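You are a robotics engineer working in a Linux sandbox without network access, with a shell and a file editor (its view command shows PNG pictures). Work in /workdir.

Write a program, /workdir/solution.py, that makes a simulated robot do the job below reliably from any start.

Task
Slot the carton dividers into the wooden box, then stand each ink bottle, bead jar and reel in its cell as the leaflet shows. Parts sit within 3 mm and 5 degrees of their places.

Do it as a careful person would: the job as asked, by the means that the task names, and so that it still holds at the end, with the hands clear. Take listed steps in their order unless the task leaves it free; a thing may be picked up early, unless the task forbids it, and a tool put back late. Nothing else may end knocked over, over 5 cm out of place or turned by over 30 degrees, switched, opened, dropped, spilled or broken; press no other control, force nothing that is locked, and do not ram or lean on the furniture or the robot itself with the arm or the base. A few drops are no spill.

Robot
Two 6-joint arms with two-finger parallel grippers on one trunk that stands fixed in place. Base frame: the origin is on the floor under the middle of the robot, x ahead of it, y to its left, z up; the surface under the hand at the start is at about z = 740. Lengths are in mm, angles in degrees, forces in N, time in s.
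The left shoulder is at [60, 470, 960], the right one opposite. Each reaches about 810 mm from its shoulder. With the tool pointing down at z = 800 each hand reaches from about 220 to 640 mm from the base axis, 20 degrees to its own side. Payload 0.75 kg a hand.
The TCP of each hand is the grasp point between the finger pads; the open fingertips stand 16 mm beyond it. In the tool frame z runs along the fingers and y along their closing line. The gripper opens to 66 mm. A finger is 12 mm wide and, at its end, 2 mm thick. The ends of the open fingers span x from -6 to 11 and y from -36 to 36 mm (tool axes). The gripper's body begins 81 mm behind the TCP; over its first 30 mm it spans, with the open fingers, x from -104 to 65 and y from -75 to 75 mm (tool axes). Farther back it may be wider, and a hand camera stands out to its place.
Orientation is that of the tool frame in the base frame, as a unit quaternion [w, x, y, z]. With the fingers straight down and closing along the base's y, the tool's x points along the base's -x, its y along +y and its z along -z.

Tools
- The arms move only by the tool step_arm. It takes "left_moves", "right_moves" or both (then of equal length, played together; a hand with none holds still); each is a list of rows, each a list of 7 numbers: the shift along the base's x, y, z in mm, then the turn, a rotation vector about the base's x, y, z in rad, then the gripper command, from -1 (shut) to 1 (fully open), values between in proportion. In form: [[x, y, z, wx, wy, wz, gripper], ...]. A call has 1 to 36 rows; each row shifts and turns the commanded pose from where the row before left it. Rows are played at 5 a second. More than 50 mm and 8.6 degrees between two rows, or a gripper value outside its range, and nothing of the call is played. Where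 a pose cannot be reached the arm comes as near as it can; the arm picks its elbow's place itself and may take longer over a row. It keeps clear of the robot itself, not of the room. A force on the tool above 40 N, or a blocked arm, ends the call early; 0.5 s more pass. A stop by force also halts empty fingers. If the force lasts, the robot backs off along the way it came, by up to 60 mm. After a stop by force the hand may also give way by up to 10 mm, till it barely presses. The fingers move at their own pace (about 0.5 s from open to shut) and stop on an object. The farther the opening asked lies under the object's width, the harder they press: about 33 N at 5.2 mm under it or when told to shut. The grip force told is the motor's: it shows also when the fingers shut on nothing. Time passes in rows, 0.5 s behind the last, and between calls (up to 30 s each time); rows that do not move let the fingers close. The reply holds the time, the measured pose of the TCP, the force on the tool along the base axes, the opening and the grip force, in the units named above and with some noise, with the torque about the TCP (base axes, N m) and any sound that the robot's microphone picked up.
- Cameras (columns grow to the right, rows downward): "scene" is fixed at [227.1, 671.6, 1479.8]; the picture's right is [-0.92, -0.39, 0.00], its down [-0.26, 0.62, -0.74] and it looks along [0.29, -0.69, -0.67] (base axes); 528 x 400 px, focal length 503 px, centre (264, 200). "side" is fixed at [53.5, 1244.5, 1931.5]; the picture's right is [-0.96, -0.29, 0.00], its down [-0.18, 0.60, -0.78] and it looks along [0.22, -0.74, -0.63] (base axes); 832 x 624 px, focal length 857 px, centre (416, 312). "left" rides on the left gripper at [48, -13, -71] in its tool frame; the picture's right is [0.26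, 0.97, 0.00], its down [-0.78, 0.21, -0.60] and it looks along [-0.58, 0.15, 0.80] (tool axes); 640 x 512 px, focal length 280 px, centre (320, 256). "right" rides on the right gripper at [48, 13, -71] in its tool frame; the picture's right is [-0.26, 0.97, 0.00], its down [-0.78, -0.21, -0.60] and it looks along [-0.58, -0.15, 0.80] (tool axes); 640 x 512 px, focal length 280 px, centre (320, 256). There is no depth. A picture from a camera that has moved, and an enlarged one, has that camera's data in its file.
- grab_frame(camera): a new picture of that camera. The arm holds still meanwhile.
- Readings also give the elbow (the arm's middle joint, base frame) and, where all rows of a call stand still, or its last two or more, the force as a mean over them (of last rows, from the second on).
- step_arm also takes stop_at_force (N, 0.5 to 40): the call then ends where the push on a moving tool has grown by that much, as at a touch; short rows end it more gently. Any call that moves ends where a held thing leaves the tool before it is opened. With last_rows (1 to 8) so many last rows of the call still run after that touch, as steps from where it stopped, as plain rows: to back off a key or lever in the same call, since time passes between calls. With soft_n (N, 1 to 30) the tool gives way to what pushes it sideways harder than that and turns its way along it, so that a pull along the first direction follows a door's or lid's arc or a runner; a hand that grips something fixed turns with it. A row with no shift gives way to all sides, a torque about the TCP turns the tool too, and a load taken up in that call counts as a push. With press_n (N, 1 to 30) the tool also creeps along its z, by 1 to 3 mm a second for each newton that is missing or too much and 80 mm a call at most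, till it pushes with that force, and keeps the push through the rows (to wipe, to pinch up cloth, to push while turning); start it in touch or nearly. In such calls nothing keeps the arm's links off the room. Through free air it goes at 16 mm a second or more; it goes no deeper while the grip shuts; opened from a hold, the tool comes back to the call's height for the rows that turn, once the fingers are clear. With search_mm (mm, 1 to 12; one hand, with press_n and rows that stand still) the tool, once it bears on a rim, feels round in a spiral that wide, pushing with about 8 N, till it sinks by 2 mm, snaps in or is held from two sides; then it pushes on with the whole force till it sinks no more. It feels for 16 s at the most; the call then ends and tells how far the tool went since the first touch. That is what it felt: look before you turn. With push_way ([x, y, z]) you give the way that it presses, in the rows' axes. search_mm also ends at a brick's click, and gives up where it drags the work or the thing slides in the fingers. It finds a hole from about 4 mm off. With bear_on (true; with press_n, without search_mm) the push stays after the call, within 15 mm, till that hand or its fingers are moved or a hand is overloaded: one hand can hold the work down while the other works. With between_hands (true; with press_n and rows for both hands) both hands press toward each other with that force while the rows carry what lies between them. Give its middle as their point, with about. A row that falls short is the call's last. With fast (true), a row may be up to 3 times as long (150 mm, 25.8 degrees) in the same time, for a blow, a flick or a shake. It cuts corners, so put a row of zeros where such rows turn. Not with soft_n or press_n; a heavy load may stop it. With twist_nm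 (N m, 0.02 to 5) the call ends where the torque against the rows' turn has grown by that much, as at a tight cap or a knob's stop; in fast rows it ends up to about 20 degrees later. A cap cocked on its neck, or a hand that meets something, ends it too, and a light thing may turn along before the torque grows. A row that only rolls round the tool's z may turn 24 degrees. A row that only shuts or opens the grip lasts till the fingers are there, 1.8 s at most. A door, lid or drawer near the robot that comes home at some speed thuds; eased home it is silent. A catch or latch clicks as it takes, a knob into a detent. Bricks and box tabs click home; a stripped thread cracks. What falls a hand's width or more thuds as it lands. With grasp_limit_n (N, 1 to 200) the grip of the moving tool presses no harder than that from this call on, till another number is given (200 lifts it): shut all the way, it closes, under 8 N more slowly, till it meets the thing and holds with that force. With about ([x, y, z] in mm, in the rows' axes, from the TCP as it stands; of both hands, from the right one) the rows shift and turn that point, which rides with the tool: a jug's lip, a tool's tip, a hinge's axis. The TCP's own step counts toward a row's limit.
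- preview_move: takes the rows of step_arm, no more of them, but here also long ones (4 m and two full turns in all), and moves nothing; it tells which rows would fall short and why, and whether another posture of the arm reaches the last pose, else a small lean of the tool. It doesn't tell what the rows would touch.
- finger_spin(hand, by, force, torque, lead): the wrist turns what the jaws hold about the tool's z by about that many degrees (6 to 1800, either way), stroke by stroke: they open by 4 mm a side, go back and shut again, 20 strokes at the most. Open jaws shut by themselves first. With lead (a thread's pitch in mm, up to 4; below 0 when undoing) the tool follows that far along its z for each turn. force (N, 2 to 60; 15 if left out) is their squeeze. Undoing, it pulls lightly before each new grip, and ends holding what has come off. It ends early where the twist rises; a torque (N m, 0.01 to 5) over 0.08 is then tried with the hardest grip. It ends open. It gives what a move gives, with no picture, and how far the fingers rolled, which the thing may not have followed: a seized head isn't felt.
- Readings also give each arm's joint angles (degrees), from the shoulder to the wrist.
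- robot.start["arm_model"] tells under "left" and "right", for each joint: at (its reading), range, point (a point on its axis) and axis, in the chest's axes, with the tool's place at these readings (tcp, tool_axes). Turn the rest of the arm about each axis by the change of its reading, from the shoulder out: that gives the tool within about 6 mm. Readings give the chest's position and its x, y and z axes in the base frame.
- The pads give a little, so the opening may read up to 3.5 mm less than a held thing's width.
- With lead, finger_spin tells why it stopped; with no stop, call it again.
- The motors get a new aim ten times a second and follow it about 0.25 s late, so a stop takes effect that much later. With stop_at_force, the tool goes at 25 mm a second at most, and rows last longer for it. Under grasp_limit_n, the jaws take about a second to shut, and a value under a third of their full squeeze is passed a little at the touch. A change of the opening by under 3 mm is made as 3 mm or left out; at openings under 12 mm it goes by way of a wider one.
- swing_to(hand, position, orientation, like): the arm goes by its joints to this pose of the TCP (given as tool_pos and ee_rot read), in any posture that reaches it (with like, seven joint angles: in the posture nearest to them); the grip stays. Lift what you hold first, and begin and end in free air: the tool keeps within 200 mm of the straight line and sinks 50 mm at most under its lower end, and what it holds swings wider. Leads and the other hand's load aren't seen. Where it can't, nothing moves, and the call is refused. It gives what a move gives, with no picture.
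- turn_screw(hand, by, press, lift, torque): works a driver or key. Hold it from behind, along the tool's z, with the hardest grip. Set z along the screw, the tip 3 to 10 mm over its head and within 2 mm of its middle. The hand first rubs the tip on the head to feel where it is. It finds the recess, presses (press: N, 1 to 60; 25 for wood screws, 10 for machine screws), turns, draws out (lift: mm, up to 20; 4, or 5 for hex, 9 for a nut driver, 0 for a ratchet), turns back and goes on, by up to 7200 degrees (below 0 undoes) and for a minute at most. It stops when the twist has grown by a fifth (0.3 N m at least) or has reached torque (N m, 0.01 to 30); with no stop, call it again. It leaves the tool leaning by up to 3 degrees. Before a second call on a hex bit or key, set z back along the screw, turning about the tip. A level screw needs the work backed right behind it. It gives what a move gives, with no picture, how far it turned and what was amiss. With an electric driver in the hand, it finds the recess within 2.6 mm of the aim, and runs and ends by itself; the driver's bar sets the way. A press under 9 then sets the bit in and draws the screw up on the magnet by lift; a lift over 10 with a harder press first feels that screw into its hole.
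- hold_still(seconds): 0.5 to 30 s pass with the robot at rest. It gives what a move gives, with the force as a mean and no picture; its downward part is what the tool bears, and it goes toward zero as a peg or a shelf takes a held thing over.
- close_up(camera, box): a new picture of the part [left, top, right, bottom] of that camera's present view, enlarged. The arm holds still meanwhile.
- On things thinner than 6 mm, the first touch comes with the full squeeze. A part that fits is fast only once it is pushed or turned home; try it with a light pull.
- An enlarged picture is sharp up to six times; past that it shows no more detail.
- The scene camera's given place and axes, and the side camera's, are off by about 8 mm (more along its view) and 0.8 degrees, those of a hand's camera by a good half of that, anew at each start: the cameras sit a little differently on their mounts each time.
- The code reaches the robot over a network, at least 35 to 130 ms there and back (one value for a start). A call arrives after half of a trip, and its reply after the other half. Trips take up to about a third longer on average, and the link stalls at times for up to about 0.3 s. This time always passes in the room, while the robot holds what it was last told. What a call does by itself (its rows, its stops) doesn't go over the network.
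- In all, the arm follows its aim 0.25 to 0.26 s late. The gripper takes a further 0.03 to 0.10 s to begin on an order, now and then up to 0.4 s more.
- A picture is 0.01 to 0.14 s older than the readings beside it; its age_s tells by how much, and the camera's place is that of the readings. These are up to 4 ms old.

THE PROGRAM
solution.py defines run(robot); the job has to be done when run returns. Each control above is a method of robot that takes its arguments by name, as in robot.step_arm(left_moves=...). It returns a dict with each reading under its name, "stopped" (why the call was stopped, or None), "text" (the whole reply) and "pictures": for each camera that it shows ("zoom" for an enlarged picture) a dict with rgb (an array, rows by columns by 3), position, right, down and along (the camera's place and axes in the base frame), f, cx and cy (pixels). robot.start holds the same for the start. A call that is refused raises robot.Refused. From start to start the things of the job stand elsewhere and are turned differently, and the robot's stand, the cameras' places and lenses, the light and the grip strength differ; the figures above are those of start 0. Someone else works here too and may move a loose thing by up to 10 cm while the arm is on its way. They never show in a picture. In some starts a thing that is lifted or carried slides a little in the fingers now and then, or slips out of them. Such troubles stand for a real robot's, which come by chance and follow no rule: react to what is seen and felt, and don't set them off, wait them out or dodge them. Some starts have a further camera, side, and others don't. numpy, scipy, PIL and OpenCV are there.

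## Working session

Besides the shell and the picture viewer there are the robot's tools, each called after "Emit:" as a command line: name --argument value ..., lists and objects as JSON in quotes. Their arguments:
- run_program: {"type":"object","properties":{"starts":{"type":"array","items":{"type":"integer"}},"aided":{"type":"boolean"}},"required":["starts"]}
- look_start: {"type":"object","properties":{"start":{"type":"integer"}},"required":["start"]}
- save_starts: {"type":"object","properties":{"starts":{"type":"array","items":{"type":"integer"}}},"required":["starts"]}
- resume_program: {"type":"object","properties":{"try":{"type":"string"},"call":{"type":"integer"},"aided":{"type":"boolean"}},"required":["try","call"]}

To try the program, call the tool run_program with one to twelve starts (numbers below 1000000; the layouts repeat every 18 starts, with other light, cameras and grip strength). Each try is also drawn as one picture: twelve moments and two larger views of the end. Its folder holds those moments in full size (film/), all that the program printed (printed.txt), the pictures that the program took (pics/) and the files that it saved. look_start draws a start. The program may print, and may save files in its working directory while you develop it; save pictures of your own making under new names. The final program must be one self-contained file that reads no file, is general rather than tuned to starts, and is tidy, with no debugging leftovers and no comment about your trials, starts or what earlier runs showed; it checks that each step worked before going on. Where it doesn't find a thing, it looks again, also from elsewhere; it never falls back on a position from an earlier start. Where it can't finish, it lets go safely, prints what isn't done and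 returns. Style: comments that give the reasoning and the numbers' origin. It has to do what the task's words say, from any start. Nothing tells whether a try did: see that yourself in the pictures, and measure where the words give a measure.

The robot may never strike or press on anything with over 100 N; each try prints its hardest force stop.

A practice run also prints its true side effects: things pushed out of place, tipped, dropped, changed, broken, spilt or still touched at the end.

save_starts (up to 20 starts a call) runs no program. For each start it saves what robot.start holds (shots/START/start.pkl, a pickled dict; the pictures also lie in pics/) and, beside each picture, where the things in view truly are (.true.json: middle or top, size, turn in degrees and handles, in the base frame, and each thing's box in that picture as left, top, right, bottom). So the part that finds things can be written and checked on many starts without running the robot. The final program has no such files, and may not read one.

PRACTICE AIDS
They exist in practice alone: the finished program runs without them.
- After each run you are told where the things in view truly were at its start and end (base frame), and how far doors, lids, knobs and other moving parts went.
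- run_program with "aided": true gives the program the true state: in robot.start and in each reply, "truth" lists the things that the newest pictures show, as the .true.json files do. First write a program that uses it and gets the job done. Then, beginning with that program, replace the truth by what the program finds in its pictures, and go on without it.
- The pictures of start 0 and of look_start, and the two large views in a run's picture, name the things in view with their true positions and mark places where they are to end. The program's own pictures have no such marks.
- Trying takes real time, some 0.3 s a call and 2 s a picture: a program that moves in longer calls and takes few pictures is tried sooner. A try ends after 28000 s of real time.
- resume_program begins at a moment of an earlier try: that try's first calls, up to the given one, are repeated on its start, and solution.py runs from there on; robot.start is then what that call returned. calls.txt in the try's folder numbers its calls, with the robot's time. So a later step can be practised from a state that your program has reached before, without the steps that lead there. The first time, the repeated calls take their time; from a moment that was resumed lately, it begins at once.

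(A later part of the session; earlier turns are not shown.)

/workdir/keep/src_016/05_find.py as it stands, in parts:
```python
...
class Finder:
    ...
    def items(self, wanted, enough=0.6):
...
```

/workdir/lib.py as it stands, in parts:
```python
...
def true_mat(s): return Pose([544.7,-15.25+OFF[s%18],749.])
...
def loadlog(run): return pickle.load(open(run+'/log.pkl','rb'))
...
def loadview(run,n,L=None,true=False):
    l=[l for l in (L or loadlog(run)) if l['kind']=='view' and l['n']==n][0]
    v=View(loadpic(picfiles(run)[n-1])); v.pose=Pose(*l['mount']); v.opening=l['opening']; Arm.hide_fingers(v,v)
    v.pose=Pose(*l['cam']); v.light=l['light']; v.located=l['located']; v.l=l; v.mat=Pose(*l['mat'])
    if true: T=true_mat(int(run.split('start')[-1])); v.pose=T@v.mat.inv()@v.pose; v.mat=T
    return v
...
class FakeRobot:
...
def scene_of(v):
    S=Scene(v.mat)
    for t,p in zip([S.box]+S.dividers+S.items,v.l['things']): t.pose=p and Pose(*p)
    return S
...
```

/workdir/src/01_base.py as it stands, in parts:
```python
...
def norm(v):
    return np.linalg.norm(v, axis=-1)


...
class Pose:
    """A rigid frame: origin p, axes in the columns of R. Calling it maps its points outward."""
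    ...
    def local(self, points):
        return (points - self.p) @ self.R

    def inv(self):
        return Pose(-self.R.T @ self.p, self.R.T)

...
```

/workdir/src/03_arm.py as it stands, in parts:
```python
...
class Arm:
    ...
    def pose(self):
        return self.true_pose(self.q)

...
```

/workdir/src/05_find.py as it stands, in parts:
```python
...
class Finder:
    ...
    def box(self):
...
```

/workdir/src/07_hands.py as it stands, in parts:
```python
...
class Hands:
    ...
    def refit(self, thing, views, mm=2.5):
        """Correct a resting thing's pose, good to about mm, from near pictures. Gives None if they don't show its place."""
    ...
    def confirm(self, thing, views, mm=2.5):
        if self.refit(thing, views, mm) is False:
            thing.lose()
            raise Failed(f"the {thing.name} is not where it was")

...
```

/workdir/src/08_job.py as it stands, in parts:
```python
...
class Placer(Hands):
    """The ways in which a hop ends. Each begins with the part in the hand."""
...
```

Emit:
run_program --starts '[141,142,160,161,162,163,164,165,166,167,168,169]'

```text
start 141: the program ran to its end; ended at 806 s after 609 calls; force stops 0; side effects: none; picture: runs/022_start141/film.png
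truly, at the start (base frame, mm): long divider middle [565.0, 245.0, 760.0], turned -90.0 degrees; long divider middle [605.0, 245.0, 760.0], turned -90.0 degrees; short divider middle [445.0, 245.0, 760.0], turned -90.0 degrees; short divider middle [485.0, 245.0, 760.0], turned -90.0 degrees; short divider middle [525.0, 245.0, 760.0], turned -90.0 degrees; red ink bottle middle [580.0, -237.0, 778.0], turned -90.0 degrees; yellow ink bottle middle [340.0, -88.0, 769.0], turned -88.0 degrees; green ink bottle middle [625.0, -392.0, 778.0], turned -6.0 degrees; blue ink bottle middle [571.0, -354.0, 778.0], turned -153.0 degrees; pink bead jar middle [302.0, -227.0, 763.0], turned -18.0 degrees; teal bead jar middle [646.0, -129.0, 772.0], turned 1.0 degrees; purple bead jar middle [510.0, -237.0, 772.0], turned -90.0 degrees; orange bead jar middle [580.0, -175.0, 772.0], turned -90.0 degrees; white thread reel middle [650.0, -237.0, 775.0], turned -90.0 degrees; brown thread reel middle [631.0, -61.0, 775.0], turned 26.0 degrees; grey thread reel middle [663.0, -312.0, 775.0], turned -7.0 degrees
truly, at the end (base frame, mm): long divider middle [503.0, -15.0, 765.0], turned -90.0 degrees; long divider middle [548.0, -15.0, 765.0], turned -90.0 degrees; short divider middle [525.0, 31.0, 765.0], turned 0.0 degrees; short divider middle [525.0, -14.0, 765.0], turned 180.0 degrees; short divider middle [525.0, -59.0, 765.0], turned 0.0 degrees; red ink bottle middle [571.0, 53.0, 783.0], turned 12.0 degrees; yellow ink bottle middle [571.0, 8.0, 783.0], turned -10.0 degrees; green ink bottle middle [570.0, -37.0, 783.0], turned 103.0 degrees; blue ink bottle middle [570.0, -82.0, 783.0], turned -148.0 degrees; pink bead jar middle [525.0, 54.0, 777.0], turned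 -54.0 degrees; teal bead jar middle [526.0, 7.0, 777.0], turned 43.0 degrees; purple bead jar middle [525.0, -38.0, 777.0], turned -114.0 degrees; orange bead jar middle [525.0, -82.0, 777.0], turned -42.0 degrees; white thread reel middle [481.0, 54.0, 780.0], turned -29.0 degrees; brown thread reel middle [481.0, 8.0, 780.0], turned -16.0 degrees; grey thread reel middle [480.0, -37.0, 780.0], turned 35.0 degrees
                                                                                                                                                                                                                                                                                                                                                                                                                                                                                                                                                                                                                                                                                                                                                                                                                                                                                                                                                                                                                                                                                                                                                                                                                                                                                                                                                                                                                                                                                                                                                                                                                                                                                                                                                                                                                                                                                                                                                                                                                                                            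                                                                                                                                                                                                                                                                                                                                                                                                                                                                                                               
All parts are in place.

start 142: the program ran to its end; ended at 917 s after 692 calls; force stops 0; side effects: none; picture: runs/022_start142/film.png
truly, at the start (base frame, mm): long divider middle [565.0, 145.0, 760.0], turned -90.0 degrees; long divider middle [605.0, 145.0, 760.0], turned -90.0 degrees; short divider middle [445.0, 145.0, 760.0], turned -90.0 degrees; short divider middle [485.0, 145.0, 760.0], turned -90.0 degrees; short divider middle [525.0, 145.0, 760.0], turned -90.0 degrees; red ink bottle middle [604.0, -256.0, 778.0], turned 52.0 degrees; yellow ink bottle middle [399.0, -220.0, 778.0], turned 72.0 degrees; green ink bottle middle [599.0, -458.0, 778.0], turned -173.0 degrees; blue ink bottle middle [526.0, -439.0, 778.0], turned -170.0 degrees; pink bead jar middle [429.0, -311.0, 772.0], turned 64.0 degrees; teal bead jar middle [665.0, -242.0, 772.0], turned 36.0 degrees; purple bead jar middle [506.0, -262.0, 772.0], turned 162.0 degrees; orange bead jar middle [662.0, -162.0, 772.0], turned 33.0 degrees; white thread reel middle [509.0, -345.0, 775.0], turned 78.0 degrees; brown thread reel middle [599.0, 16.0, 775.0], turned -57.0 degrees; grey thread reel middle [655.0, -403.0, 775.0], turned -27.0 degrees
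truly, at the end (base frame, mm): long divider middle [504.0, -114.0, 765.0], turned -89.0 degrees; long divider middle [549.0, -114.0, 765.0], turned -89.0 degrees; short divider middle [526.0, -69.0, 765.0], turned 1.0 degrees; short divider middle [527.0, -114.0, 765.0], turned -179.0 degrees; short divider middle [526.0, -159.0, 765.0], turned -179.0 degrees; red ink bottle middle [570.0, -48.0, 783.0], turned 9.0 degrees; yellow ink bottle middle [571.0, -92.0, 783.0], turned 29.0 degrees; green ink bottle middle [571.0, -137.0, 783.0], turned -174.0 degrees; blue ink bottle middle [573.0, -180.0, 783.0], turned 165.0 degrees; pink bead jar middle [525.0, -46.0, 777.0], turned 27.0 degrees; teal bead jar middle [526.0, -92.0, 777.0], turned 83.0 degrees; purple bead jar middle [526.0, -137.0, 777.0], turned -151.0 degrees; orange bead jar middle [527.0, -182.0, 777.0], turned 86.0 degrees; white thread reel middle [480.0, -47.0, 780.0], turned 83.0 degrees; brown thread reel middle [482.0, -92.0, 780.0], turned -46.0 degrees; grey thread reel middle [482.0, -137.0, 780.0], turned 14.0 degrees
                                                                                                                                                                                                                                                                                                                                                                                                                                                                                                                                                                                                                                                                                                                                                                                                                                                                                                                                                                                                                                                                                                                                                                                                                                                                                                                                   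                                                                                                                                                                                                                                                                                                                                                                                                                                                                                                                                                                                                                                                                                                                                                                                                                                                                                                                                                                                                                                                                                                                                                                                                                                        
All parts are in place.

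start 160: the program ran to its end; ended at 1010 s after 758 calls; force stops 0; side effects: none; picture: runs/022_start160/film.png
truly, at the start (base frame, mm): long divider middle [565.0, 145.0, 760.0], turned -90.0 degrees; long divider middle [605.0, 145.0, 760.0], turned -90.0 degrees; short divider middle [445.0, 145.0, 760.0], turned -90.0 degrees; short divider middle [485.0, 145.0, 760.0], turned -90.0 degrees; short divider middle [525.0, 145.0, 760.0], turned -90.0 degrees; red ink bottle middle [604.0, -256.0, 778.0], turned 52.0 degrees; yellow ink bottle middle [399.0, -220.0, 778.0], turned 72.0 degrees; green ink bottle middle [599.0, -458.0, 778.0], turned -173.0 degrees; blue ink bottle middle [526.0, -439.0, 778.0], turned -170.0 degrees; pink bead jar middle [429.0, -311.0, 772.0], turned 64.0 degrees; teal bead jar middle [665.0, -242.0, 772.0], turned 36.0 degrees; purple bead jar middle [506.0, -262.0, 772.0], turned 162.0 degrees; orange bead jar middle [662.0, -162.0, 772.0], turned 33.0 degrees; white thread reel middle [509.0, -345.0, 775.0], turned 78.0 degrees; brown thread reel middle [599.0, 16.0, 775.0], turned -57.0 degrees; grey thread reel middle [655.0, -403.0, 775.0], turned -27.0 degrees
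truly, at the end (base frame, mm): long divider middle [549.0, -114.0, 765.0], turned -90.0 degrees; long divider middle [504.0, -115.0, 765.0], turned -90.0 degrees; short divider middle [526.0, -69.0, 765.0], turned 1.0 degrees; short divider middle [526.0, -114.0, 765.0], turned -179.0 degrees; short divider middle [526.0, -160.0, 765.0], turned -180.0 degrees; red ink bottle middle [570.0, -48.0, 783.0], turned 53.0 degrees; yellow ink bottle middle [571.0, -93.0, 783.0], turned 31.0 degrees; green ink bottle middle [572.0, -138.0, 783.0], turned -143.0 degrees; blue ink bottle middle [572.0, -181.0, 783.0], turned 166.0 degrees; pink bead jar middle [525.0, -48.0, 777.0], turned 28.0 degrees; teal bead jar middle [525.0, -93.0, 777.0], turned 85.0 degrees; purple bead jar middle [526.0, -138.0, 777.0], turned -143.0 degrees; orange bead jar middle [527.0, -182.0, 777.0], turned 75.0 degrees; white thread reel middle [481.0, -48.0, 780.0], turned 79.0 degrees; brown thread reel middle [481.0, -93.0, 780.0], turned -68.0 degrees; grey thread reel middle [481.0, -138.0, 780.0], turned 15.0 degrees
                                                                                                                                                                                                                                                                                                                                                                                                                                                                                                                                                                                                                                                                                                                                                                                                                                                                                                                                                                                                                                                                                                                                                                                                                                                                                                                                  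                                                                                                                                                                                                                                                                                                                                                                                                                                                                                                                                                                                                                                                                                                                                                                                                                                                                                                                                                                                                                                                                                                                                                                                                                                         
All parts are in place.

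start 161: the program ran to its end; ended at 948 s after 704 calls; force stops 0; side effects: none; picture: runs/022_start161/film.png
truly, at the start (base frame, mm): long divider middle [565.0, 245.0, 760.0], turned -90.0 degrees; long divider middle [605.0, 245.0, 760.0], turned -90.0 degrees; short divider middle [445.0, 245.0, 760.0], turned -90.0 degrees; short divider middle [485.0, 245.0, 760.0], turned -90.0 degrees; short divider middle [525.0, 245.0, 760.0], turned -90.0 degrees; red ink bottle middle [682.0, -151.0, 778.0], turned -147.0 degrees; yellow ink bottle middle [305.0, -112.0, 769.0], turned -47.0 degrees; green ink bottle middle [632.0, -331.0, 778.0], turned 107.0 degrees; blue ink bottle middle [528.0, -329.0, 778.0], turned -54.0 degrees; pink bead jar middle [315.0, -307.0, 763.0], turned 0.0 degrees; teal bead jar middle [666.0, -60.0, 772.0], turned 39.0 degrees; purple bead jar middle [510.0, -237.0, 772.0], turned -90.0 degrees; orange bead jar middle [614.0, -157.0, 772.0], turned 144.0 degrees; white thread reel middle [650.0, -237.0, 775.0], turned -90.0 degrees; brown thread reel middle [510.0, -175.0, 775.0], turned -90.0 degrees; grey thread reel middle [734.0, -359.0, 756.0], turned -91.0 degrees
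truly, at the end (base frame, mm): long divider middle [547.0, -14.0, 765.0], turned -90.0 degrees; long divider middle [502.0, -14.0, 765.0], turned -90.0 degrees; short divider middle [525.0, 31.0, 765.0], turned 0.0 degrees; short divider middle [525.0, -59.0, 765.0], turned 0.0 degrees; short divider middle [525.0, -14.0, 765.0], turned 0.0 degrees; red ink bottle middle [571.0, 53.0, 783.0], turned -98.0 degrees; yellow ink bottle middle [570.0, 9.0, 783.0], turned 31.0 degrees; green ink bottle middle [570.0, -37.0, 783.0], turned -145.0 degrees; blue ink bottle middle [569.0, -82.0, 783.0], turned -60.0 degrees; pink bead jar middle [524.0, 54.0, 777.0], turned -84.0 degrees; teal bead jar middle [524.0, 9.0, 777.0], turned 15.0 degrees; purple bead jar middle [525.0, -37.0, 777.0], turned -96.0 degrees; orange bead jar middle [524.0, -80.0, 777.0], turned -168.0 degrees; white thread reel middle [479.0, 54.0, 780.0], turned -29.0 degrees; brown thread reel middle [479.0, 9.0, 780.0], turned -60.0 degrees; grey thread reel middle [480.0, -36.0, 780.0], turned -129.0 degrees
                                                                                                                                                                                                                                                                                                                                                                                                                                                                                                                                                                                                                                                                                                                                                                                                                                                                                                                                                                                                                                                                                                                                                                                                                                                                                                                                                     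                                                                                                                                                                                                                                                                                                                                                                                                                                                                                                                                                                                                                                                                                                                                                                                                                                                                                                                                                                                                                                                                                                                                                                                                                      
All parts are in place.

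start 162: the program ran to its end; ended at 923 s after 697 calls; force stops 0; side effects: none; picture: runs/022_start162/film.png
truly, at the start (base frame, mm): long divider middle [565.0, 245.0, 760.0], turned -90.0 degrees; long divider middle [605.0, 245.0, 760.0], turned -90.0 degrees; short divider middle [445.0, 245.0, 760.0], turned -90.0 degrees; short divider middle [485.0, 245.0, 760.0], turned -90.0 degrees; short divider middle [525.0, 245.0, 760.0], turned -90.0 degrees; red ink bottle middle [661.0, -35.0, 778.0], turned 47.0 degrees; yellow ink bottle middle [328.0, -10.0, 769.0], turned 44.0 degrees; green ink bottle middle [623.0, -328.0, 778.0], turned 136.0 degrees; blue ink bottle middle [507.0, -339.0, 778.0], turned 79.0 degrees; pink bead jar middle [408.0, -285.0, 772.0], turned 169.0 degrees; teal bead jar middle [681.0, 141.0, 772.0], turned -166.0 degrees; purple bead jar middle [651.0, -133.0, 772.0], turned 159.0 degrees; orange bead jar middle [635.0, 84.0, 772.0], turned 15.0 degrees; white thread reel middle [648.0, -197.0, 775.0], turned 157.0 degrees; brown thread reel middle [532.0, -235.0, 775.0], turned 127.0 degrees; grey thread reel middle [685.0, -364.0, 775.0], turned -20.0 degrees
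truly, at the end (base frame, mm): long divider middle [502.0, -16.0, 765.0], turned -90.0 degrees; long divider middle [547.0, -16.0, 765.0], turned -90.0 degrees; short divider middle [525.0, 29.0, 765.0], turned 0.0 degrees; short divider middle [524.0, -15.0, 765.0], turned 0.0 degrees; short divider middle [524.0, -60.0, 765.0], turned 180.0 degrees; red ink bottle middle [570.0, 50.0, 783.0], turned 66.0 degrees; yellow ink bottle middle [568.0, 7.0, 783.0], turned -9.0 degrees; green ink bottle middle [570.0, -40.0, 783.0], turned 137.0 degrees; blue ink bottle middle [568.0, -83.0, 783.0], turned 69.0 degrees; pink bead jar middle [525.0, 53.0, 777.0], turned 110.0 degrees; teal bead jar middle [524.0, 6.0, 777.0], turned -165.0 degrees; purple bead jar middle [524.0, -39.0, 777.0], turned -158.0 degrees; orange bead jar middle [524.0, -83.0, 777.0], turned -140.0 degrees; white thread reel middle [480.0, 52.0, 780.0], turned -142.0 degrees; brown thread reel middle [479.0, 7.0, 780.0], turned 92.0 degrees; grey thread reel middle [479.0, -37.0, 780.0], turned 17.0 degrees
                                                                                                                                                                                                                                                                                                                                                                                                                                                                                                                                                                                                                                                                                                                                                                                                                                                                                                                                                                                                                                                                                                                                                                                                                                                                                                                                                     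                                                                                                                                                                                                                                                                                                                                                                                                                                                                                                                                                                                                                                                                                                                                                                                                                                                                                                                                                                                                                                                                                                                                                                                                                      
All parts are in place.

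start 163: the program ran to its end; ended at 1028 s after 756 calls; force stops 0; side effects: none; picture: runs/022_start163/film.png
truly, at the start (base frame, mm): long divider middle [565.0, 295.0, 760.0], turned -90.0 degrees; long divider middle [605.0, 295.0, 760.0], turned -90.0 degrees; short divider middle [445.0, 295.0, 760.0], turned -90.0 degrees; short divider middle [485.0, 295.0, 760.0], turned -90.0 degrees; short divider middle [525.0, 295.0, 760.0], turned -90.0 degrees; red ink bottle middle [650.0, -119.0, 778.0], turned -6.0 degrees; yellow ink bottle middle [317.0, 88.0, 769.0], turned 128.0 degrees; green ink bottle middle [684.0, -220.0, 778.0], turned 99.0 degrees; blue ink bottle middle [747.0, -275.0, 756.0], turned 89.0 degrees; pink bead jar middle [428.0, -206.0, 772.0], turned 17.0 degrees; teal bead jar middle [636.0, 75.0, 772.0], turned 101.0 degrees; purple bead jar middle [524.0, -183.0, 772.0], turned 24.0 degrees; orange bead jar middle [580.0, -125.0, 772.0], turned -90.0 degrees; white thread reel middle [637.0, -33.0, 775.0], turned -70.0 degrees; brown thread reel middle [656.0, 25.0, 775.0], turned -101.0 degrees; grey thread reel middle [522.0, -281.0, 775.0], turned 74.0 degrees
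truly, at the end (base frame, mm): long divider middle [547.0, 36.0, 765.0], turned -90.0 degrees; long divider middle [502.0, 35.0, 765.0], turned -90.0 degrees; short divider middle [525.0, 80.0, 765.0], turned 1.0 degrees; short divider middle [525.0, 35.0, 765.0], turned 1.0 degrees; short divider middle [525.0, -10.0, 765.0], turned 1.0 degrees; red ink bottle middle [569.0, 103.0, 783.0], turned -107.0 degrees; yellow ink bottle middle [570.0, 58.0, 783.0], turned -3.0 degrees; green ink bottle middle [570.0, 14.0, 783.0], turned 88.0 degrees; blue ink bottle middle [571.0, -32.0, 783.0], turned 172.0 degrees; pink bead jar middle [524.0, 103.0, 777.0], turned 125.0 degrees; teal bead jar middle [524.0, 58.0, 777.0], turned 155.0 degrees; purple bead jar middle [525.0, 14.0, 777.0], turned -29.0 degrees; orange bead jar middle [526.0, -32.0, 777.0], turned -30.0 degrees; white thread reel middle [480.0, 102.0, 780.0], turned -56.0 degrees; brown thread reel middle [479.0, 57.0, 780.0], turned -10.0 degrees; grey thread reel middle [480.0, 13.0, 780.0], turned -153.0 degrees
                                                                                                                                                                                                                                                                                                                                                                                                                                                                                                                                                                                                                                                                                                                                                                                                                                                                                                                                                                                                                                                                                                                                                                                                                                                                                                                                                      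                                                                                                                                                                                                                                                                                                                                                                                                                                                                                                                                                                                                                                                                                                                                                                                                                                                                                                                                                                                                                                                                                                                                                                                                                     
All parts are in place.

start 164: the program ran to its end; ended at 1105 s after 756 calls; force stops 0; side effects: none; picture: runs/022_start164/film.png
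truly, at the start (base frame, mm): long divider middle [565.0, 345.0, 760.0], turned -90.0 degrees; long divider middle [605.0, 345.0, 760.0], turned -90.0 degrees; short divider middle [445.0, 345.0, 760.0], turned -90.0 degrees; short divider middle [485.0, 345.0, 760.0], turned -90.0 degrees; short divider middle [525.0, 345.0, 760.0], turned -90.0 degrees; red ink bottle middle [669.0, -140.0, 778.0], turned -46.0 degrees; yellow ink bottle middle [340.0, -92.0, 756.0], turned 87.0 degrees; green ink bottle middle [625.0, -333.0, 756.0], turned -180.0 degrees; blue ink bottle middle [610.0, -225.0, 778.0], turned -92.0 degrees; pink bead jar middle [466.0, -279.0, 772.0], turned 48.0 degrees; teal bead jar middle [500.0, -118.0, 772.0], turned -18.0 degrees; purple bead jar middle [631.0, 108.0, 772.0], turned 16.0 degrees; orange bead jar middle [631.0, 216.0, 772.0], turned -155.0 degrees; white thread reel middle [556.0, -61.0, 775.0], turned 87.0 degrees; brown thread reel middle [670.0, 34.0, 775.0], turned 131.0 degrees; grey thread reel middle [539.0, -262.0, 775.0], turned 33.0 degrees
truly, at the end (base frame, mm): long divider middle [548.0, 86.0, 765.0], turned 90.0 degrees; long divider middle [503.0, 86.0, 765.0], turned -90.0 degrees; short divider middle [525.0, 131.0, 765.0], turned 0.0 degrees; short divider middle [526.0, 86.0, 765.0], turned 0.0 degrees; short divider middle [525.0, 41.0, 765.0], turned 0.0 degrees; red ink bottle middle [570.0, 153.0, 783.0], turned -21.0 degrees; yellow ink bottle middle [570.0, 107.0, 783.0], turned -81.0 degrees; green ink bottle middle [571.0, 63.0, 783.0], turned -95.0 degrees; blue ink bottle middle [571.0, 17.0, 783.0], turned -44.0 degrees; pink bead jar middle [525.0, 154.0, 777.0], turned 32.0 degrees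; teal bead jar middle [525.0, 108.0, 777.0], turned 57.0 degrees; purple bead jar middle [524.0, 63.0, 777.0], turned -47.0 degrees; orange bead jar middle [526.0, 18.0, 777.0], turned 145.0 degrees; white thread reel middle [480.0, 153.0, 780.0], turned 51.0 degrees; brown thread reel middle [479.0, 107.0, 780.0], turned 160.0 degrees; grey thread reel middle [481.0, 63.0, 780.0], turned 141.0 degrees
                                                                                                                                                                                                                                                                                                                                                                                                                                                                                                                                                                                                                                                                                                                                                                                                                                                                                                                                                                                                                                                                                                                                                                                                                                                                                                                                                                                                                                                                                                                                                                                                                                                                                                                                                                                                                                                                                                                                                                                                                                                                         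                                                                                                                                                                                                                                                                                                                                                                                                                                                                                                  
All parts are in place.

start 165: the program ran to its end; ended at 1090 s after 792 calls; force stops 0; side effects: none; picture: runs/022_start165/film.png
truly, at the start (base frame, mm): long divider middle [565.0, 245.0, 760.0], turned -90.0 degrees; long divider middle [605.0, 245.0, 760.0], turned -90.0 degrees; short divider middle [445.0, 245.0, 760.0], turned -90.0 degrees; short divider middle [485.0, 245.0, 760.0], turned -90.0 degrees; short divider middle [525.0, 245.0, 760.0], turned -90.0 degrees; red ink bottle middle [634.0, -244.0, 778.0], turned -15.0 degrees; yellow ink bottle middle [351.0, -138.0, 756.0], turned 87.0 degrees; green ink bottle middle [569.0, -440.0, 756.0], turned -180.0 degrees; blue ink bottle middle [509.0, -365.0, 778.0], turned -109.0 degrees; pink bead jar middle [343.0, -285.0, 757.0], turned 92.0 degrees; teal bead jar middle [672.0, -145.0, 772.0], turned 135.0 degrees; purple bead jar middle [510.0, -237.0, 772.0], turned -90.0 degrees; orange bead jar middle [658.0, 116.0, 772.0], turned 60.0 degrees; white thread reel middle [659.0, -78.0, 775.0], turned 58.0 degrees; brown thread reel middle [510.0, -175.0, 775.0], turned -90.0 degrees; grey thread reel middle [654.0, -366.0, 775.0], turned 155.0 degrees
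truly, at the end (base frame, mm): long divider middle [502.0, -15.0, 765.0], turned -90.0 degrees; long divider middle [547.0, -15.0, 765.0], turned -90.0 degrees; short divider middle [525.0, 30.0, 765.0], turned 0.0 degrees; short divider middle [525.0, -15.0, 765.0], turned 0.0 degrees; short divider middle [524.0, -60.0, 765.0], turned 0.0 degrees; red ink bottle middle [569.0, 52.0, 783.0], turned -21.0 degrees; yellow ink bottle middle [569.0, 5.0, 783.0], turned -124.0 degrees; green ink bottle middle [569.0, -38.0, 783.0], turned 3.0 degrees; blue ink bottle middle [569.0, -83.0, 783.0], turned -145.0 degrees; pink bead jar middle [524.0, 52.0, 777.0], turned 9.0 degrees; teal bead jar middle [524.0, 7.0, 777.0], turned 102.0 degrees; purple bead jar middle [524.0, -38.0, 777.0], turned -108.0 degrees; orange bead jar middle [525.0, -83.0, 777.0], turned 38.0 degrees; white thread reel middle [480.0, 54.0, 780.0], turned 81.0 degrees; brown thread reel middle [479.0, 8.0, 780.0], turned -66.0 degrees; grey thread reel middle [481.0, -38.0, 780.0], turned -163.0 degrees
                                                                                                                                                                                                                                                                                                                                                                                                                                                                                                                                                                                                                                                                                                                                                                                                                                                                                                                                                                                                                                                                                                                                                                                                                                                                                                                                                        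                                                                                                                                                                                                                                                                                                                                                                                                                                                                                                                                                                                                                                                                                                                                                                                                                                                                                                                                                                                                                                                                                                                                                                                                                   
All parts are in place.

start 166: the program ran to its end; ended at 906 s after 697 calls; force stops 0; side effects: none; picture: runs/022_start166/film.png
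truly, at the start (base frame, mm): long divider middle [565.0, 245.0, 760.0], turned -90.0 degrees; long divider middle [605.0, 245.0, 760.0], turned -90.0 degrees; short divider middle [445.0, 245.0, 760.0], turned -90.0 degrees; short divider middle [485.0, 245.0, 760.0], turned -90.0 degrees; short divider middle [525.0, 245.0, 760.0], turned -90.0 degrees; red ink bottle middle [633.0, -76.0, 778.0], turned 160.0 degrees; yellow ink bottle middle [292.0, -79.0, 769.0], turned -37.0 degrees; green ink bottle middle [739.0, -353.0, 756.0], turned -89.0 degrees; blue ink bottle middle [604.0, -272.0, 778.0], turned -47.0 degrees; pink bead jar middle [480.0, -291.0, 772.0], turned 178.0 degrees; teal bead jar middle [647.0, 46.0, 772.0], turned 143.0 degrees; purple bead jar middle [510.0, -237.0, 772.0], turned -90.0 degrees; orange bead jar middle [673.0, -176.0, 772.0], turned -121.0 degrees; white thread reel middle [662.0, -242.0, 775.0], turned -122.0 degrees; brown thread reel middle [546.0, -183.0, 775.0], turned 92.0 degrees; grey thread reel middle [530.0, -360.0, 775.0], turned -162.0 degrees
truly, at the end (base frame, mm): long divider middle [503.0, -15.0, 765.0], turned -90.0 degrees; long divider middle [548.0, -15.0, 765.0], turned -90.0 degrees; short divider middle [526.0, 30.0, 765.0], turned 0.0 degrees; short divider middle [525.0, -61.0, 765.0], turned 0.0 degrees; short divider middle [525.0, -15.0, 765.0], turned 0.0 degrees; red ink bottle middle [570.0, 51.0, 783.0], turned 160.0 degrees; yellow ink bottle middle [571.0, 7.0, 783.0], turned 59.0 degrees; green ink bottle middle [571.0, -39.0, 783.0], turned -81.0 degrees; blue ink bottle middle [570.0, -84.0, 783.0], turned -30.0 degrees; pink bead jar middle [527.0, 52.0, 777.0], turned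 -27.0 degrees; teal bead jar middle [525.0, 7.0, 777.0], turned 163.0 degrees; purple bead jar middle [526.0, -37.0, 777.0], turned -96.0 degrees; orange bead jar middle [526.0, -83.0, 777.0], turned -73.0 degrees; white thread reel middle [482.0, 52.0, 780.0], turned -62.0 degrees; brown thread reel middle [481.0, 8.0, 780.0], turned 116.0 degrees; grey thread reel middle [481.0, -37.0, 780.0], turned -114.0 degrees
                                                                                                                                                                                                                                                                                                                                                                                                                                                                                                                                                                                                                                                                                                                                                                                                                                                                                                                                                                                                                                                                                                                                                                                                                                                                                                                                                                                                                                                                                                                                                                                                                                                                                                                                                                                                                                                                                                                                                                                                                                                          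                                                                                                                                                                                                                                                                                                                                                                                                                                                                                                                 
All parts are in place.

start 167: the program ran to its end; ended at 954 s after 673 calls; force stops 0; side effects: none; picture: runs/022_start167/film.png
truly, at the start (base frame, mm): long divider middle [565.0, 195.0, 760.0], turned -90.0 degrees; long divider middle [605.0, 195.0, 760.0], turned -90.0 degrees; short divider middle [445.0, 195.0, 760.0], turned -90.0 degrees; short divider middle [485.0, 195.0, 760.0], turned -90.0 degrees; short divider middle [525.0, 195.0, 760.0], turned -90.0 degrees; red ink bottle middle [672.0, -198.0, 778.0], turned -2.0 degrees; yellow ink bottle middle [401.0, -193.0, 778.0], turned 80.0 degrees; green ink bottle middle [714.0, -330.0, 769.0], turned -138.0 degrees; blue ink bottle middle [652.0, -437.0, 778.0], turned 125.0 degrees; pink bead jar middle [377.0, -413.0, 763.0], turned -154.0 degrees; teal bead jar middle [636.0, 62.0, 772.0], turned -140.0 degrees; purple bead jar middle [505.0, -272.0, 772.0], turned 125.0 degrees; orange bead jar middle [582.0, -240.0, 772.0], turned 58.0 degrees; white thread reel middle [672.0, -117.0, 775.0], turned -5.0 degrees; brown thread reel middle [667.0, -272.0, 775.0], turned 85.0 degrees; grey thread reel middle [642.0, -345.0, 775.0], turned 48.0 degrees
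truly, at the end (base frame, mm): long divider middle [547.0, -65.0, 765.0], turned -90.0 degrees; long divider middle [502.0, -65.0, 765.0], turned -90.0 degrees; short divider middle [524.0, -20.0, 765.0], turned 0.0 degrees; short divider middle [525.0, -64.0, 765.0], turned 0.0 degrees; short divider middle [524.0, -110.0, 765.0], turned -180.0 degrees; red ink bottle middle [569.0, 1.0, 783.0], turned -38.0 degrees; yellow ink bottle middle [569.0, -44.0, 783.0], turned 50.0 degrees; green ink bottle middle [570.0, -87.0, 783.0], turned -138.0 degrees; blue ink bottle middle [570.0, -132.0, 783.0], turned 113.0 degrees; pink bead jar middle [525.0, 3.0, 777.0], turned -10.0 degrees; teal bead jar middle [525.0, -43.0, 777.0], turned -147.0 degrees; purple bead jar middle [524.0, -87.0, 777.0], turned -175.0 degrees; orange bead jar middle [525.0, -133.0, 777.0], turned 112.0 degrees; white thread reel middle [479.0, 2.0, 780.0], turned 31.0 degrees; brown thread reel middle [480.0, -42.0, 780.0], turned 49.0 degrees; grey thread reel middle [480.0, -87.0, 780.0], turned 78.0 degrees
                                                                                                                                                                                                                                                                                                                                                                                                                                                                                                                                                                                                                                                                                                                                                                                                                                                                                                                                                                                                                                                                                                                                                                                                                                                                                                                                             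                                                                                                                                                                                                                                                                                                                                                                                                                                                                                                                                                                                                                                                                                                                                                                                                                                                                                                                                                                                                                                                                                                                                                                                                                              
All parts are in place.

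start 168: the program ran to its end; ended at 1166 s after 826 calls; force stops 0; side effects: none; picture: runs/022_start168/film.png
truly, at the start (base frame, mm): long divider middle [565.0, 245.0, 760.0], turned -90.0 degrees; long divider middle [605.0, 245.0, 760.0], turned -90.0 degrees; short divider middle [445.0, 245.0, 760.0], turned -90.0 degrees; short divider middle [485.0, 245.0, 760.0], turned -90.0 degrees; short divider middle [525.0, 245.0, 760.0], turned -90.0 degrees; red ink bottle middle [650.0, -60.0, 778.0], turned 122.0 degrees; yellow ink bottle middle [335.0, -30.0, 769.0], turned 140.0 degrees; green ink bottle middle [748.0, -309.0, 756.0], turned -88.0 degrees; blue ink bottle middle [599.0, -261.0, 778.0], turned 74.0 degrees; pink bead jar middle [377.0, -255.0, 763.0], turned -98.0 degrees; teal bead jar middle [637.0, -143.0, 772.0], turned 43.0 degrees; purple bead jar middle [510.0, -237.0, 772.0], turned -90.0 degrees; orange bead jar middle [580.0, -175.0, 772.0], turned -90.0 degrees; white thread reel middle [650.0, -237.0, 775.0], turned -90.0 degrees; brown thread reel middle [664.0, 20.0, 775.0], turned 148.0 degrees; grey thread reel middle [676.0, -377.0, 775.0], turned 178.0 degrees
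truly, at the end (base frame, mm): long divider middle [503.0, -15.0, 765.0], turned -90.0 degrees; long divider middle [548.0, -15.0, 765.0], turned -90.0 degrees; short divider middle [526.0, 30.0, 765.0], turned 0.0 degrees; short divider middle [525.0, -15.0, 765.0], turned 0.0 degrees; short divider middle [525.0, -60.0, 765.0], turned -180.0 degrees; red ink bottle middle [570.0, 51.0, 783.0], turned 160.0 degrees; yellow ink bottle middle [570.0, 7.0, 783.0], turned -139.0 degrees; green ink bottle middle [570.0, -39.0, 783.0], turned 129.0 degrees; blue ink bottle middle [571.0, -82.0, 783.0], turned 86.0 degrees; pink bead jar middle [525.0, 52.0, 777.0], turned -122.0 degrees; teal bead jar middle [526.0, 8.0, 777.0], turned 63.0 degrees; purple bead jar middle [526.0, -38.0, 777.0], turned -112.0 degrees; orange bead jar middle [526.0, -83.0, 777.0], turned -28.0 degrees; white thread reel middle [479.0, 52.0, 780.0], turned -82.0 degrees; brown thread reel middle [481.0, 8.0, 780.0], turned -168.0 degrees; grey thread reel middle [481.0, -37.0, 780.0], turned -130.0 degrees
                                                                                                                                                                                                                                                                                                                                                                                                                                                                                                                                                                                                                                                                                                                                                                                                                                                                                                                                                                                                                                                                                                                                                                                                                                                                                                                                                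                                                                                                                                                                                                                                                                                                                                                                                                                                                                                                                                                                                                                                                                                                                                                                                                                                                                                                                                                                                                                                                                                                                                                                                                                           
All parts are in place.

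start 169: the program ran to its end; ended at 949 s after 695 calls; force stops 0; side effects: none; picture: runs/022_start169/film.png
truly, at the start (base frame, mm): long divider middle [565.0, 245.0, 760.0], turned -90.0 degrees; long divider middle [605.0, 245.0, 760.0], turned -90.0 degrees; short divider middle [445.0, 245.0, 760.0], turned -90.0 degrees; short divider middle [485.0, 245.0, 760.0], turned -90.0 degrees; short divider middle [525.0, 245.0, 760.0], turned -90.0 degrees; red ink bottle middle [649.0, -202.0, 778.0], turned -19.0 degrees; yellow ink bottle middle [304.0, -30.0, 769.0], turned 56.0 degrees; green ink bottle middle [593.0, -283.0, 778.0], turned -79.0 degrees; blue ink bottle middle [510.0, -330.0, 778.0], turned -90.0 degrees; pink bead jar middle [296.0, -264.0, 763.0], turned 177.0 degrees; teal bead jar middle [633.0, 0.0, 772.0], turned 62.0 degrees; purple bead jar middle [525.0, -193.0, 772.0], turned 100.0 degrees; orange bead jar middle [580.0, -175.0, 772.0], turned -90.0 degrees; white thread reel middle [681.0, -68.0, 775.0], turned 54.0 degrees; brown thread reel middle [672.0, -148.0, 775.0], turned -99.0 degrees; grey thread reel middle [601.0, -371.0, 775.0], turned 31.0 degrees
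truly, at the end (base frame, mm): long divider middle [503.0, -14.0, 765.0], turned -90.0 degrees; long divider middle [548.0, -15.0, 765.0], turned -90.0 degrees; short divider middle [526.0, 30.0, 765.0], turned 0.0 degrees; short divider middle [525.0, -59.0, 765.0], turned 0.0 degrees; short divider middle [525.0, -14.0, 765.0], turned 180.0 degrees; red ink bottle middle [570.0, 52.0, 783.0], turned -24.0 degrees; yellow ink bottle middle [570.0, 9.0, 783.0], turned 141.0 degrees; green ink bottle middle [570.0, -38.0, 783.0], turned 30.0 degrees; blue ink bottle middle [569.0, -83.0, 783.0], turned -95.0 degrees; pink bead jar middle [525.0, 53.0, 777.0], turned 136.0 degrees; teal bead jar middle [526.0, 8.0, 777.0], turned 81.0 degrees; purple bead jar middle [524.0, -36.0, 777.0], turned 150.0 degrees; orange bead jar middle [525.0, -83.0, 777.0], turned -41.0 degrees; white thread reel middle [481.0, 53.0, 780.0], turned -52.0 degrees; brown thread reel middle [481.0, 9.0, 780.0], turned -128.0 degrees; grey thread reel middle [481.0, -36.0, 780.0], turned 75.0 degrees
                                                                                                                                                                                                                                                                                                                                                                                                                                                                                                                                                                                                                                                                                                                                                                                                                                                                                                                                                                                                                                                                                                                                                                                                                                                                                                                                                      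                                                                                                                                                                                                                                                                                                                                                                                                                                                                                                                                                                                                                                                                                                                                                                                                                                                                                                                                                                                                                                                                                                                                                                                                                     
All parts are in place.
```

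```bash
cd /workdir; cp -r src keep/src_022; cat exp/ends.py; ls runs/022_start165 runs/022_start165/film; for s in 141 142 160 161 162 163 164 165 166 167 168 169; do echo $s $(grep -c 'box off' runs/022_start$s/printed.txt); grep -E 'While|!!|No way|errors' runs/022_start$s/printed.txt | cut -c1-200; done
```

```text
_grasps_of = grasps_of
_took = set()
def grasps_of(thing):
    G = _grasps_of(thing)
    if isinstance(thing, Item) and not thing.stands and thing.name not in _took:
        for g in G:
            if abs(g.tool.R[2, 1]) > .9: g.cost -= REGRASP
    return G
_tab = Place.tabulate
def tabulate(self, scene, arms, thing, grasps):
    _tab(self, scene, arms, thing, grasps)
    if isinstance(thing, Item) and not thing.stands and thing.name not in _took and self.pose is thing.pose:
        self.table += [0 if abs(g.tool.R[2, 1]) > .9 else 22 for g in grasps]
Place.tabulate = tabulate
_grip = Hands.grip
def grip(self, arm, thing, grasp):
    _grip(self, arm, thing, grasp); _took.add(thing.name)
Hands.grip = grip
def work(self):
    for arm in self.arms: self.know_hand(arm)
    self.search()
    for it in self.order:
        if it.pose and not it.stands: self.bring(it)
Job.work = work
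plan_making_room = lambda *a: None
runs/022_start165:
calls.txt
film
film.png
log.pkl
pics
printed.txt
solution.py

runs/022_start165/film:
00_0s.png
01_34s.png
02_101s.png
03_128s.png
04_180s.png
05_253s.png
06_356s.png
07_492s.png
08_689s.png
09_810s.png
10_952s.png
11_1090s.png
141 3
806/609 p240 errors [0.06 0.23 0.51 0.36 0.29 0.65 0.67 0.81 0.99 0.9 0.82 1.12 0.93 0.68 0.59 0.98 0.76] [-19.16 0.43 -0.19] [0.0 0.0 -0.08]
142 10
917/692 p286 errors [0.29 0.31 0.36 0.48 0.39 1.61 0.94 1.24 1.17 0.97 0.77 1.01 0.7 0.62 0.46 0.39 0.63] [-18.38 1.08 -0.2] [0.0 0.0 0.6]
160 10
1010/758 p302 errors [0.05 0.39 0.32 0.51 0.37 1.04 0.99 1.13 1.41 0.78 1.08 1.33 0.32 0.61 0.44 0.4 0.52] [-18.78 0.56 -0.2] [0.0 0.0 0.63]
161 10
948/704 p283 errors [0.02 0.17 0.35 0.41 0.43 1.39 0.6 1.01 0.97 0.63 1.01 0.66 1.43 0.96 0.41 0.43 0.67] [-20.07 1.14 -0.22] [0.0 0.0 -0.01]
162 7
923/697 p281 errors [0.28 0.38 0.44 0.43 0.5 0.49 0.89 1.52 0.58 1.0 0.72 1.19 0.96 0.67 0.39 0.89 1.8] [-20.58 -0.55 -0.24] [0.0 0.0 -0.45]
163 10
While bringing the red bottle: the white reel is not where it was.
1028/756 p289 errors [0.04 0.2 0.34 0.38 0.3 0.43 0.54 1.0 0.93 0.41 0.81 1.0 0.6 0.33 0.84 0.57 0.51] [-20.0 0.64 -0.24] [0.0 0.0 0.59]
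164 9
   !! [446.4, 313] ['stopped in row 11 (right hand): the held thing left the tool; the commanded pose is now the measured one']
While bringing the green bottle: the green bottle slipped out of the right hand.
   !! [693.0, 468] ['stopped in row 7 (left hand): the held thing left the tool; the commanded pose is now the measured one']
While bringing the teal jar: the teal jar slipped out of the left hand.
   !! [829.9, 564] ['heard: thud', 'stopped in row 4 (right hand): the held thing left the tool; the commanded pose is now the measured one']
While bringing the pink jar: the pink jar slipped out of the right hand.
1105/756 p285 errors [0.22 0.14 0.36 0.4 0.3 0.62 1.13 0.66 1.64 0.61 0.73 1.29 1.07 0.4 1.34 0.57 0.49] [-19.93 0.88 -0.25] [0.0 0.0 0.11]
165 8
   !! [473.2, 335] ['stopped in row 10 (right hand): the held thing left the tool; the commanded pose is now the measured one']
While bringing the yellow bottle: the yellow bottle slipped out of the right hand.
1090/792 p298 errors [0.19 0.18 0.25 0.32 0.19 0.84 1.54 0.32 0.61 0.74 0.9 0.67 0.82 1.41 1.0 1.16 0.31] [-19.99 -0.14 -0.23] [0.0 0.0 -0.14]
166 10
906/697 p285 errors [0.3 0.19 0.38 0.44 0.32 1.13 0.67 1.19 0.87 0.8 0.97 1.43 0.81 0.81 0.48 1.45 1.14] [-19.14 -0.29 -0.24] [0.0 0.0 -0.39]
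167 8
954/673 p273 errors [0.28 0.34 0.53 0.56 0.38 1.81 1.73 0.72 0.39 0.89 1.12 0.81 0.99 0.91 0.79 0.79 0.81] [-19.8 0.35 -0.24] [0.0 0.0 -0.1]
168 8
While bringing the teal jar: the teal jar is not where it was.
1036/727 p287 errors [0.09 0.04 0.38 0.42 0.5 1.35 1.0 1.21 0.84 0.71 0.9 1.09 0.72 1.11 1.05 1.17 3.22] [-19.54 0.24 -0.21] [0.0 0.0 0.05]
1081/761 p302 errors [0.04 0.17 0.31 0.43 0.49 1.45 1.28 2.19 0.87 0.76 1.04 1.07 0.73 1.02 1.09 1.23 3.28] [-19.57 0.17 -0.21] [0.0 0.0 0.08]
1166/826 p328 errors [0.15 0.24 0.38 0.42 0.53 1.47 1.41 1.17 0.88 0.85 1.07 1.09 0.83 1.07 1.11 1.22 1.06] [-19.62 0.23 -0.22] [0.0 0.0 0.08]
169 3
949/695 p274 errors [0.24 0.31 0.49 0.44 0.43 0.16 0.98 1.16 1.07 0.64 0.97 1.41 0.72 0.53 1.05 0.89 1.29] [-19.55 0.7 -0.22] [0.0 0.0 -0.4]
```

```bash
cd /workdir && cat > exp/truth022.py <<'E'
# dividers (5) then 11 items: x y
T={
141:"503 -15 548 -15 525 31 525 -14 525 -59 571 53 571 8 570 -37 570 -82 525 54 526 7 525 -38 525 -82 481 54 481 8 480 -37",
142:"504 -114 549 -114 526 -69 527 -114 526 -159 570 -48 571 -92 571 -137 573 -180 525 -46 526 -92 526 -137 527 -182 480 -47 482 -92 482 -137",
160:"549 -114 504 -115 526 -69 526 -114 526 -160 570 -48 571 -93 572 -138 572 -181 525 -48 525 -93 526 -138 527 -182 481 -48 481 -93 481 -138",
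161:"547 -14 502 -14 525 31 525 -59 525 -14 571 53 570 9 570 -37 569 -82 524 54 524 9 525 -37 524 -80 479 54 479 9 480 -36",
162:"502 -16 547 -16 525 29 524 -15 524 -60 570 50 568 7 570 -40 568 -83 525 53 524 6 524 -39 524 -83 480 52 479 7 479 -37",
163:"547 36 502 35 525 80 525 35 525 -10 569 103 570 58 570 14 571 -32 524 103 524 58 525 14 526 -32 480 102 479 57 480 13",
164:"548 86 503 86 525 131 526 86 525 41 570 153 570 107 571 63 571 17 525 154 525 108 524 63 526 18 480 153 479 107 481 63",
165:"502 -15 547 -15 525 30 525 -15 524 -60 569 52 569 5 569 -38 569 -83 524 52 524 7 524 -38 525 -83 480 54 479 8 481 -38",
166:"503 -15 548 -15 526 30 525 -61 525 -15 570 51 571 7 571 -39 570 -84 527 52 525 7 526 -37 526 -83 482 52 481 8 481 -37",
167:"547 -65 502 -65 524 -20 525 -64 524 -110 569 1 569 -44 570 -87 570 -132 525 3 525 -43 524 -87 525 -133 479 2 480 -42 480 -87",
168:"503 -15 548 -15 526 30 525 -15 525 -60 570 51 570 7 570 -39 571 -82 525 52 526 8 526 -38 526 -83 479 52 481 8 481 -37",
169:"503 -14 548 -15 526 30 525 -59 525 -14 570 52 570 9 570 -38 569 -83 525 53 526 8 524 -36 525 -83 481 53 481 9 481 -36"}
E
cat > exp/t39.py <<'E'
from lib import *
sys.path.insert(0,'exp'); from truth022 import T
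E=[];M=[];P=[]
import re
for s,t in T.items():
    t=np.array(t.split(),float).reshape(-1,2); run=f'runs/022_start{s}'; L=loadlog(run)
    Z2=[l for l in L if l['kind']=='view' and l.get('zoom')][-2:]
    views=[loadview(run,l['n'],L) for l in Z2]; S=scene_of(views[-1]); H=Placer(FakeRobot(s),S)
    import lib; lib.say=lambda *a:None
    before=np.array([S.box.pose.local(i.pose.p)-i.home.p for i in S.items])[:11,:2]
    H.confirm(S.box,views,1.2)
    for i in S.items: H.refit(i,views)
    est=np.array([S.box.pose.local(i.pose.p)-i.home.p for i in S.items])[:11,:2]
    B=true_mat(s)@S.mat.inv()@S.box.pose; c=t[:5].mean(0); B0=Pose([*c,749],B.R)
    tr=np.array([B0.local(np.r_[p,749])-i.home.p for p,i in zip(t[5:],S.items)])[:,:2]
    print(s,B.p[:2]-c,norm(tr).max().round(1)); E.append(tr); M.append(est); P.append(before)
E,M,P=map(np.array,(E,M,P))
print('true mean\n',E.mean(0).T,'\nstd\n',E.std(0).T)
print('est-true mean\n',(M-E).mean(0).T,'\nstd\n',(M-E).std(0).T)
print('placed-true mean\n',(P-E).mean(0).T,'\nstd\n',(P-E).std(0).T)
print(np.sort(norm(E).ravel())[-12:],np.sort(norm(M-E).ravel())[-12:])
E
./py exp/t39.py
```

```text
141 [ 0.34 -0.42] 1.3
142 [-0.08 -0.17] 2.1
160 [-0.28 -0.29] 1.7
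161 [-0.17 -0.11] 1.7
162 [-0.28 -0.2 ] 1.7
163 [-0.1   0.19] 1.3
164 [-0.63 -0.37] 2.0
165 [ 0.11 -0.39] 2.5
166 [ 0.16 -0.34] 1.3
167 [ 0.5 -0.1] 1.7
168 [-0.32 -0.02] 1.6
169 [-0.25 -0.15] 1.5
true mean
 [[-0.24 -0.19  0.12  0.01 -0.24 -0.19 -0.3   0.26  0.01 -0.02  0.37]
 [-0.98 -0.56 -0.64 -0.15  0.14 -0.37 -0.2  -0.2  -0.09 -0.    0.16]] 
std
 [[0.61 0.6  0.5  0.61 0.56 0.59 0.62 0.46 0.72 0.71 0.51]
 [0.63 1.03 0.74 0.71 0.61 0.54 0.77 0.62 0.63 0.56 0.49]]
est-true mean
 [[ 0.04 -0.17 -0.05  0.07  0.08  0.01  0.07  0.03  0.07  0.05 -0.11]
 [ 0.42  0.35  0.22  0.11  0.08  0.28  0.07  0.2   0.1   0.14  0.16]] 
std
 [[0.31 0.5  0.41 0.45 0.35 0.25 0.3  0.33 0.51 0.34 0.3 ]
 [0.31 0.4  0.33 0.41 0.38 0.4  0.25 0.29 0.23 0.22 0.24]]
placed-true mean
 [[ 0.18  0.04  0.09  0.04  0.09  0.21  0.17 -0.04 -0.03  0.08 -0.22]
 [ 0.65  0.16  0.41  0.27  0.11  0.26  0.1   0.13  0.16  0.19  0.07]] 
std
 [[0.23 0.48 0.39 0.39 0.43 0.28 0.34 0.31 0.54 0.48 0.26]
 [0.32 0.63 0.43 0.34 0.39 0.43 0.34 0.29 0.32 0.23 0.24]]
[1.63 1.64 1.66 1.66 1.68 1.69 1.69 1.7  1.73 1.96 2.08 2.48] [0.86 0.87 0.94 0.95 0.97 0.98 1.01 1.05 1.09 1.11 1.13 1.17]
```

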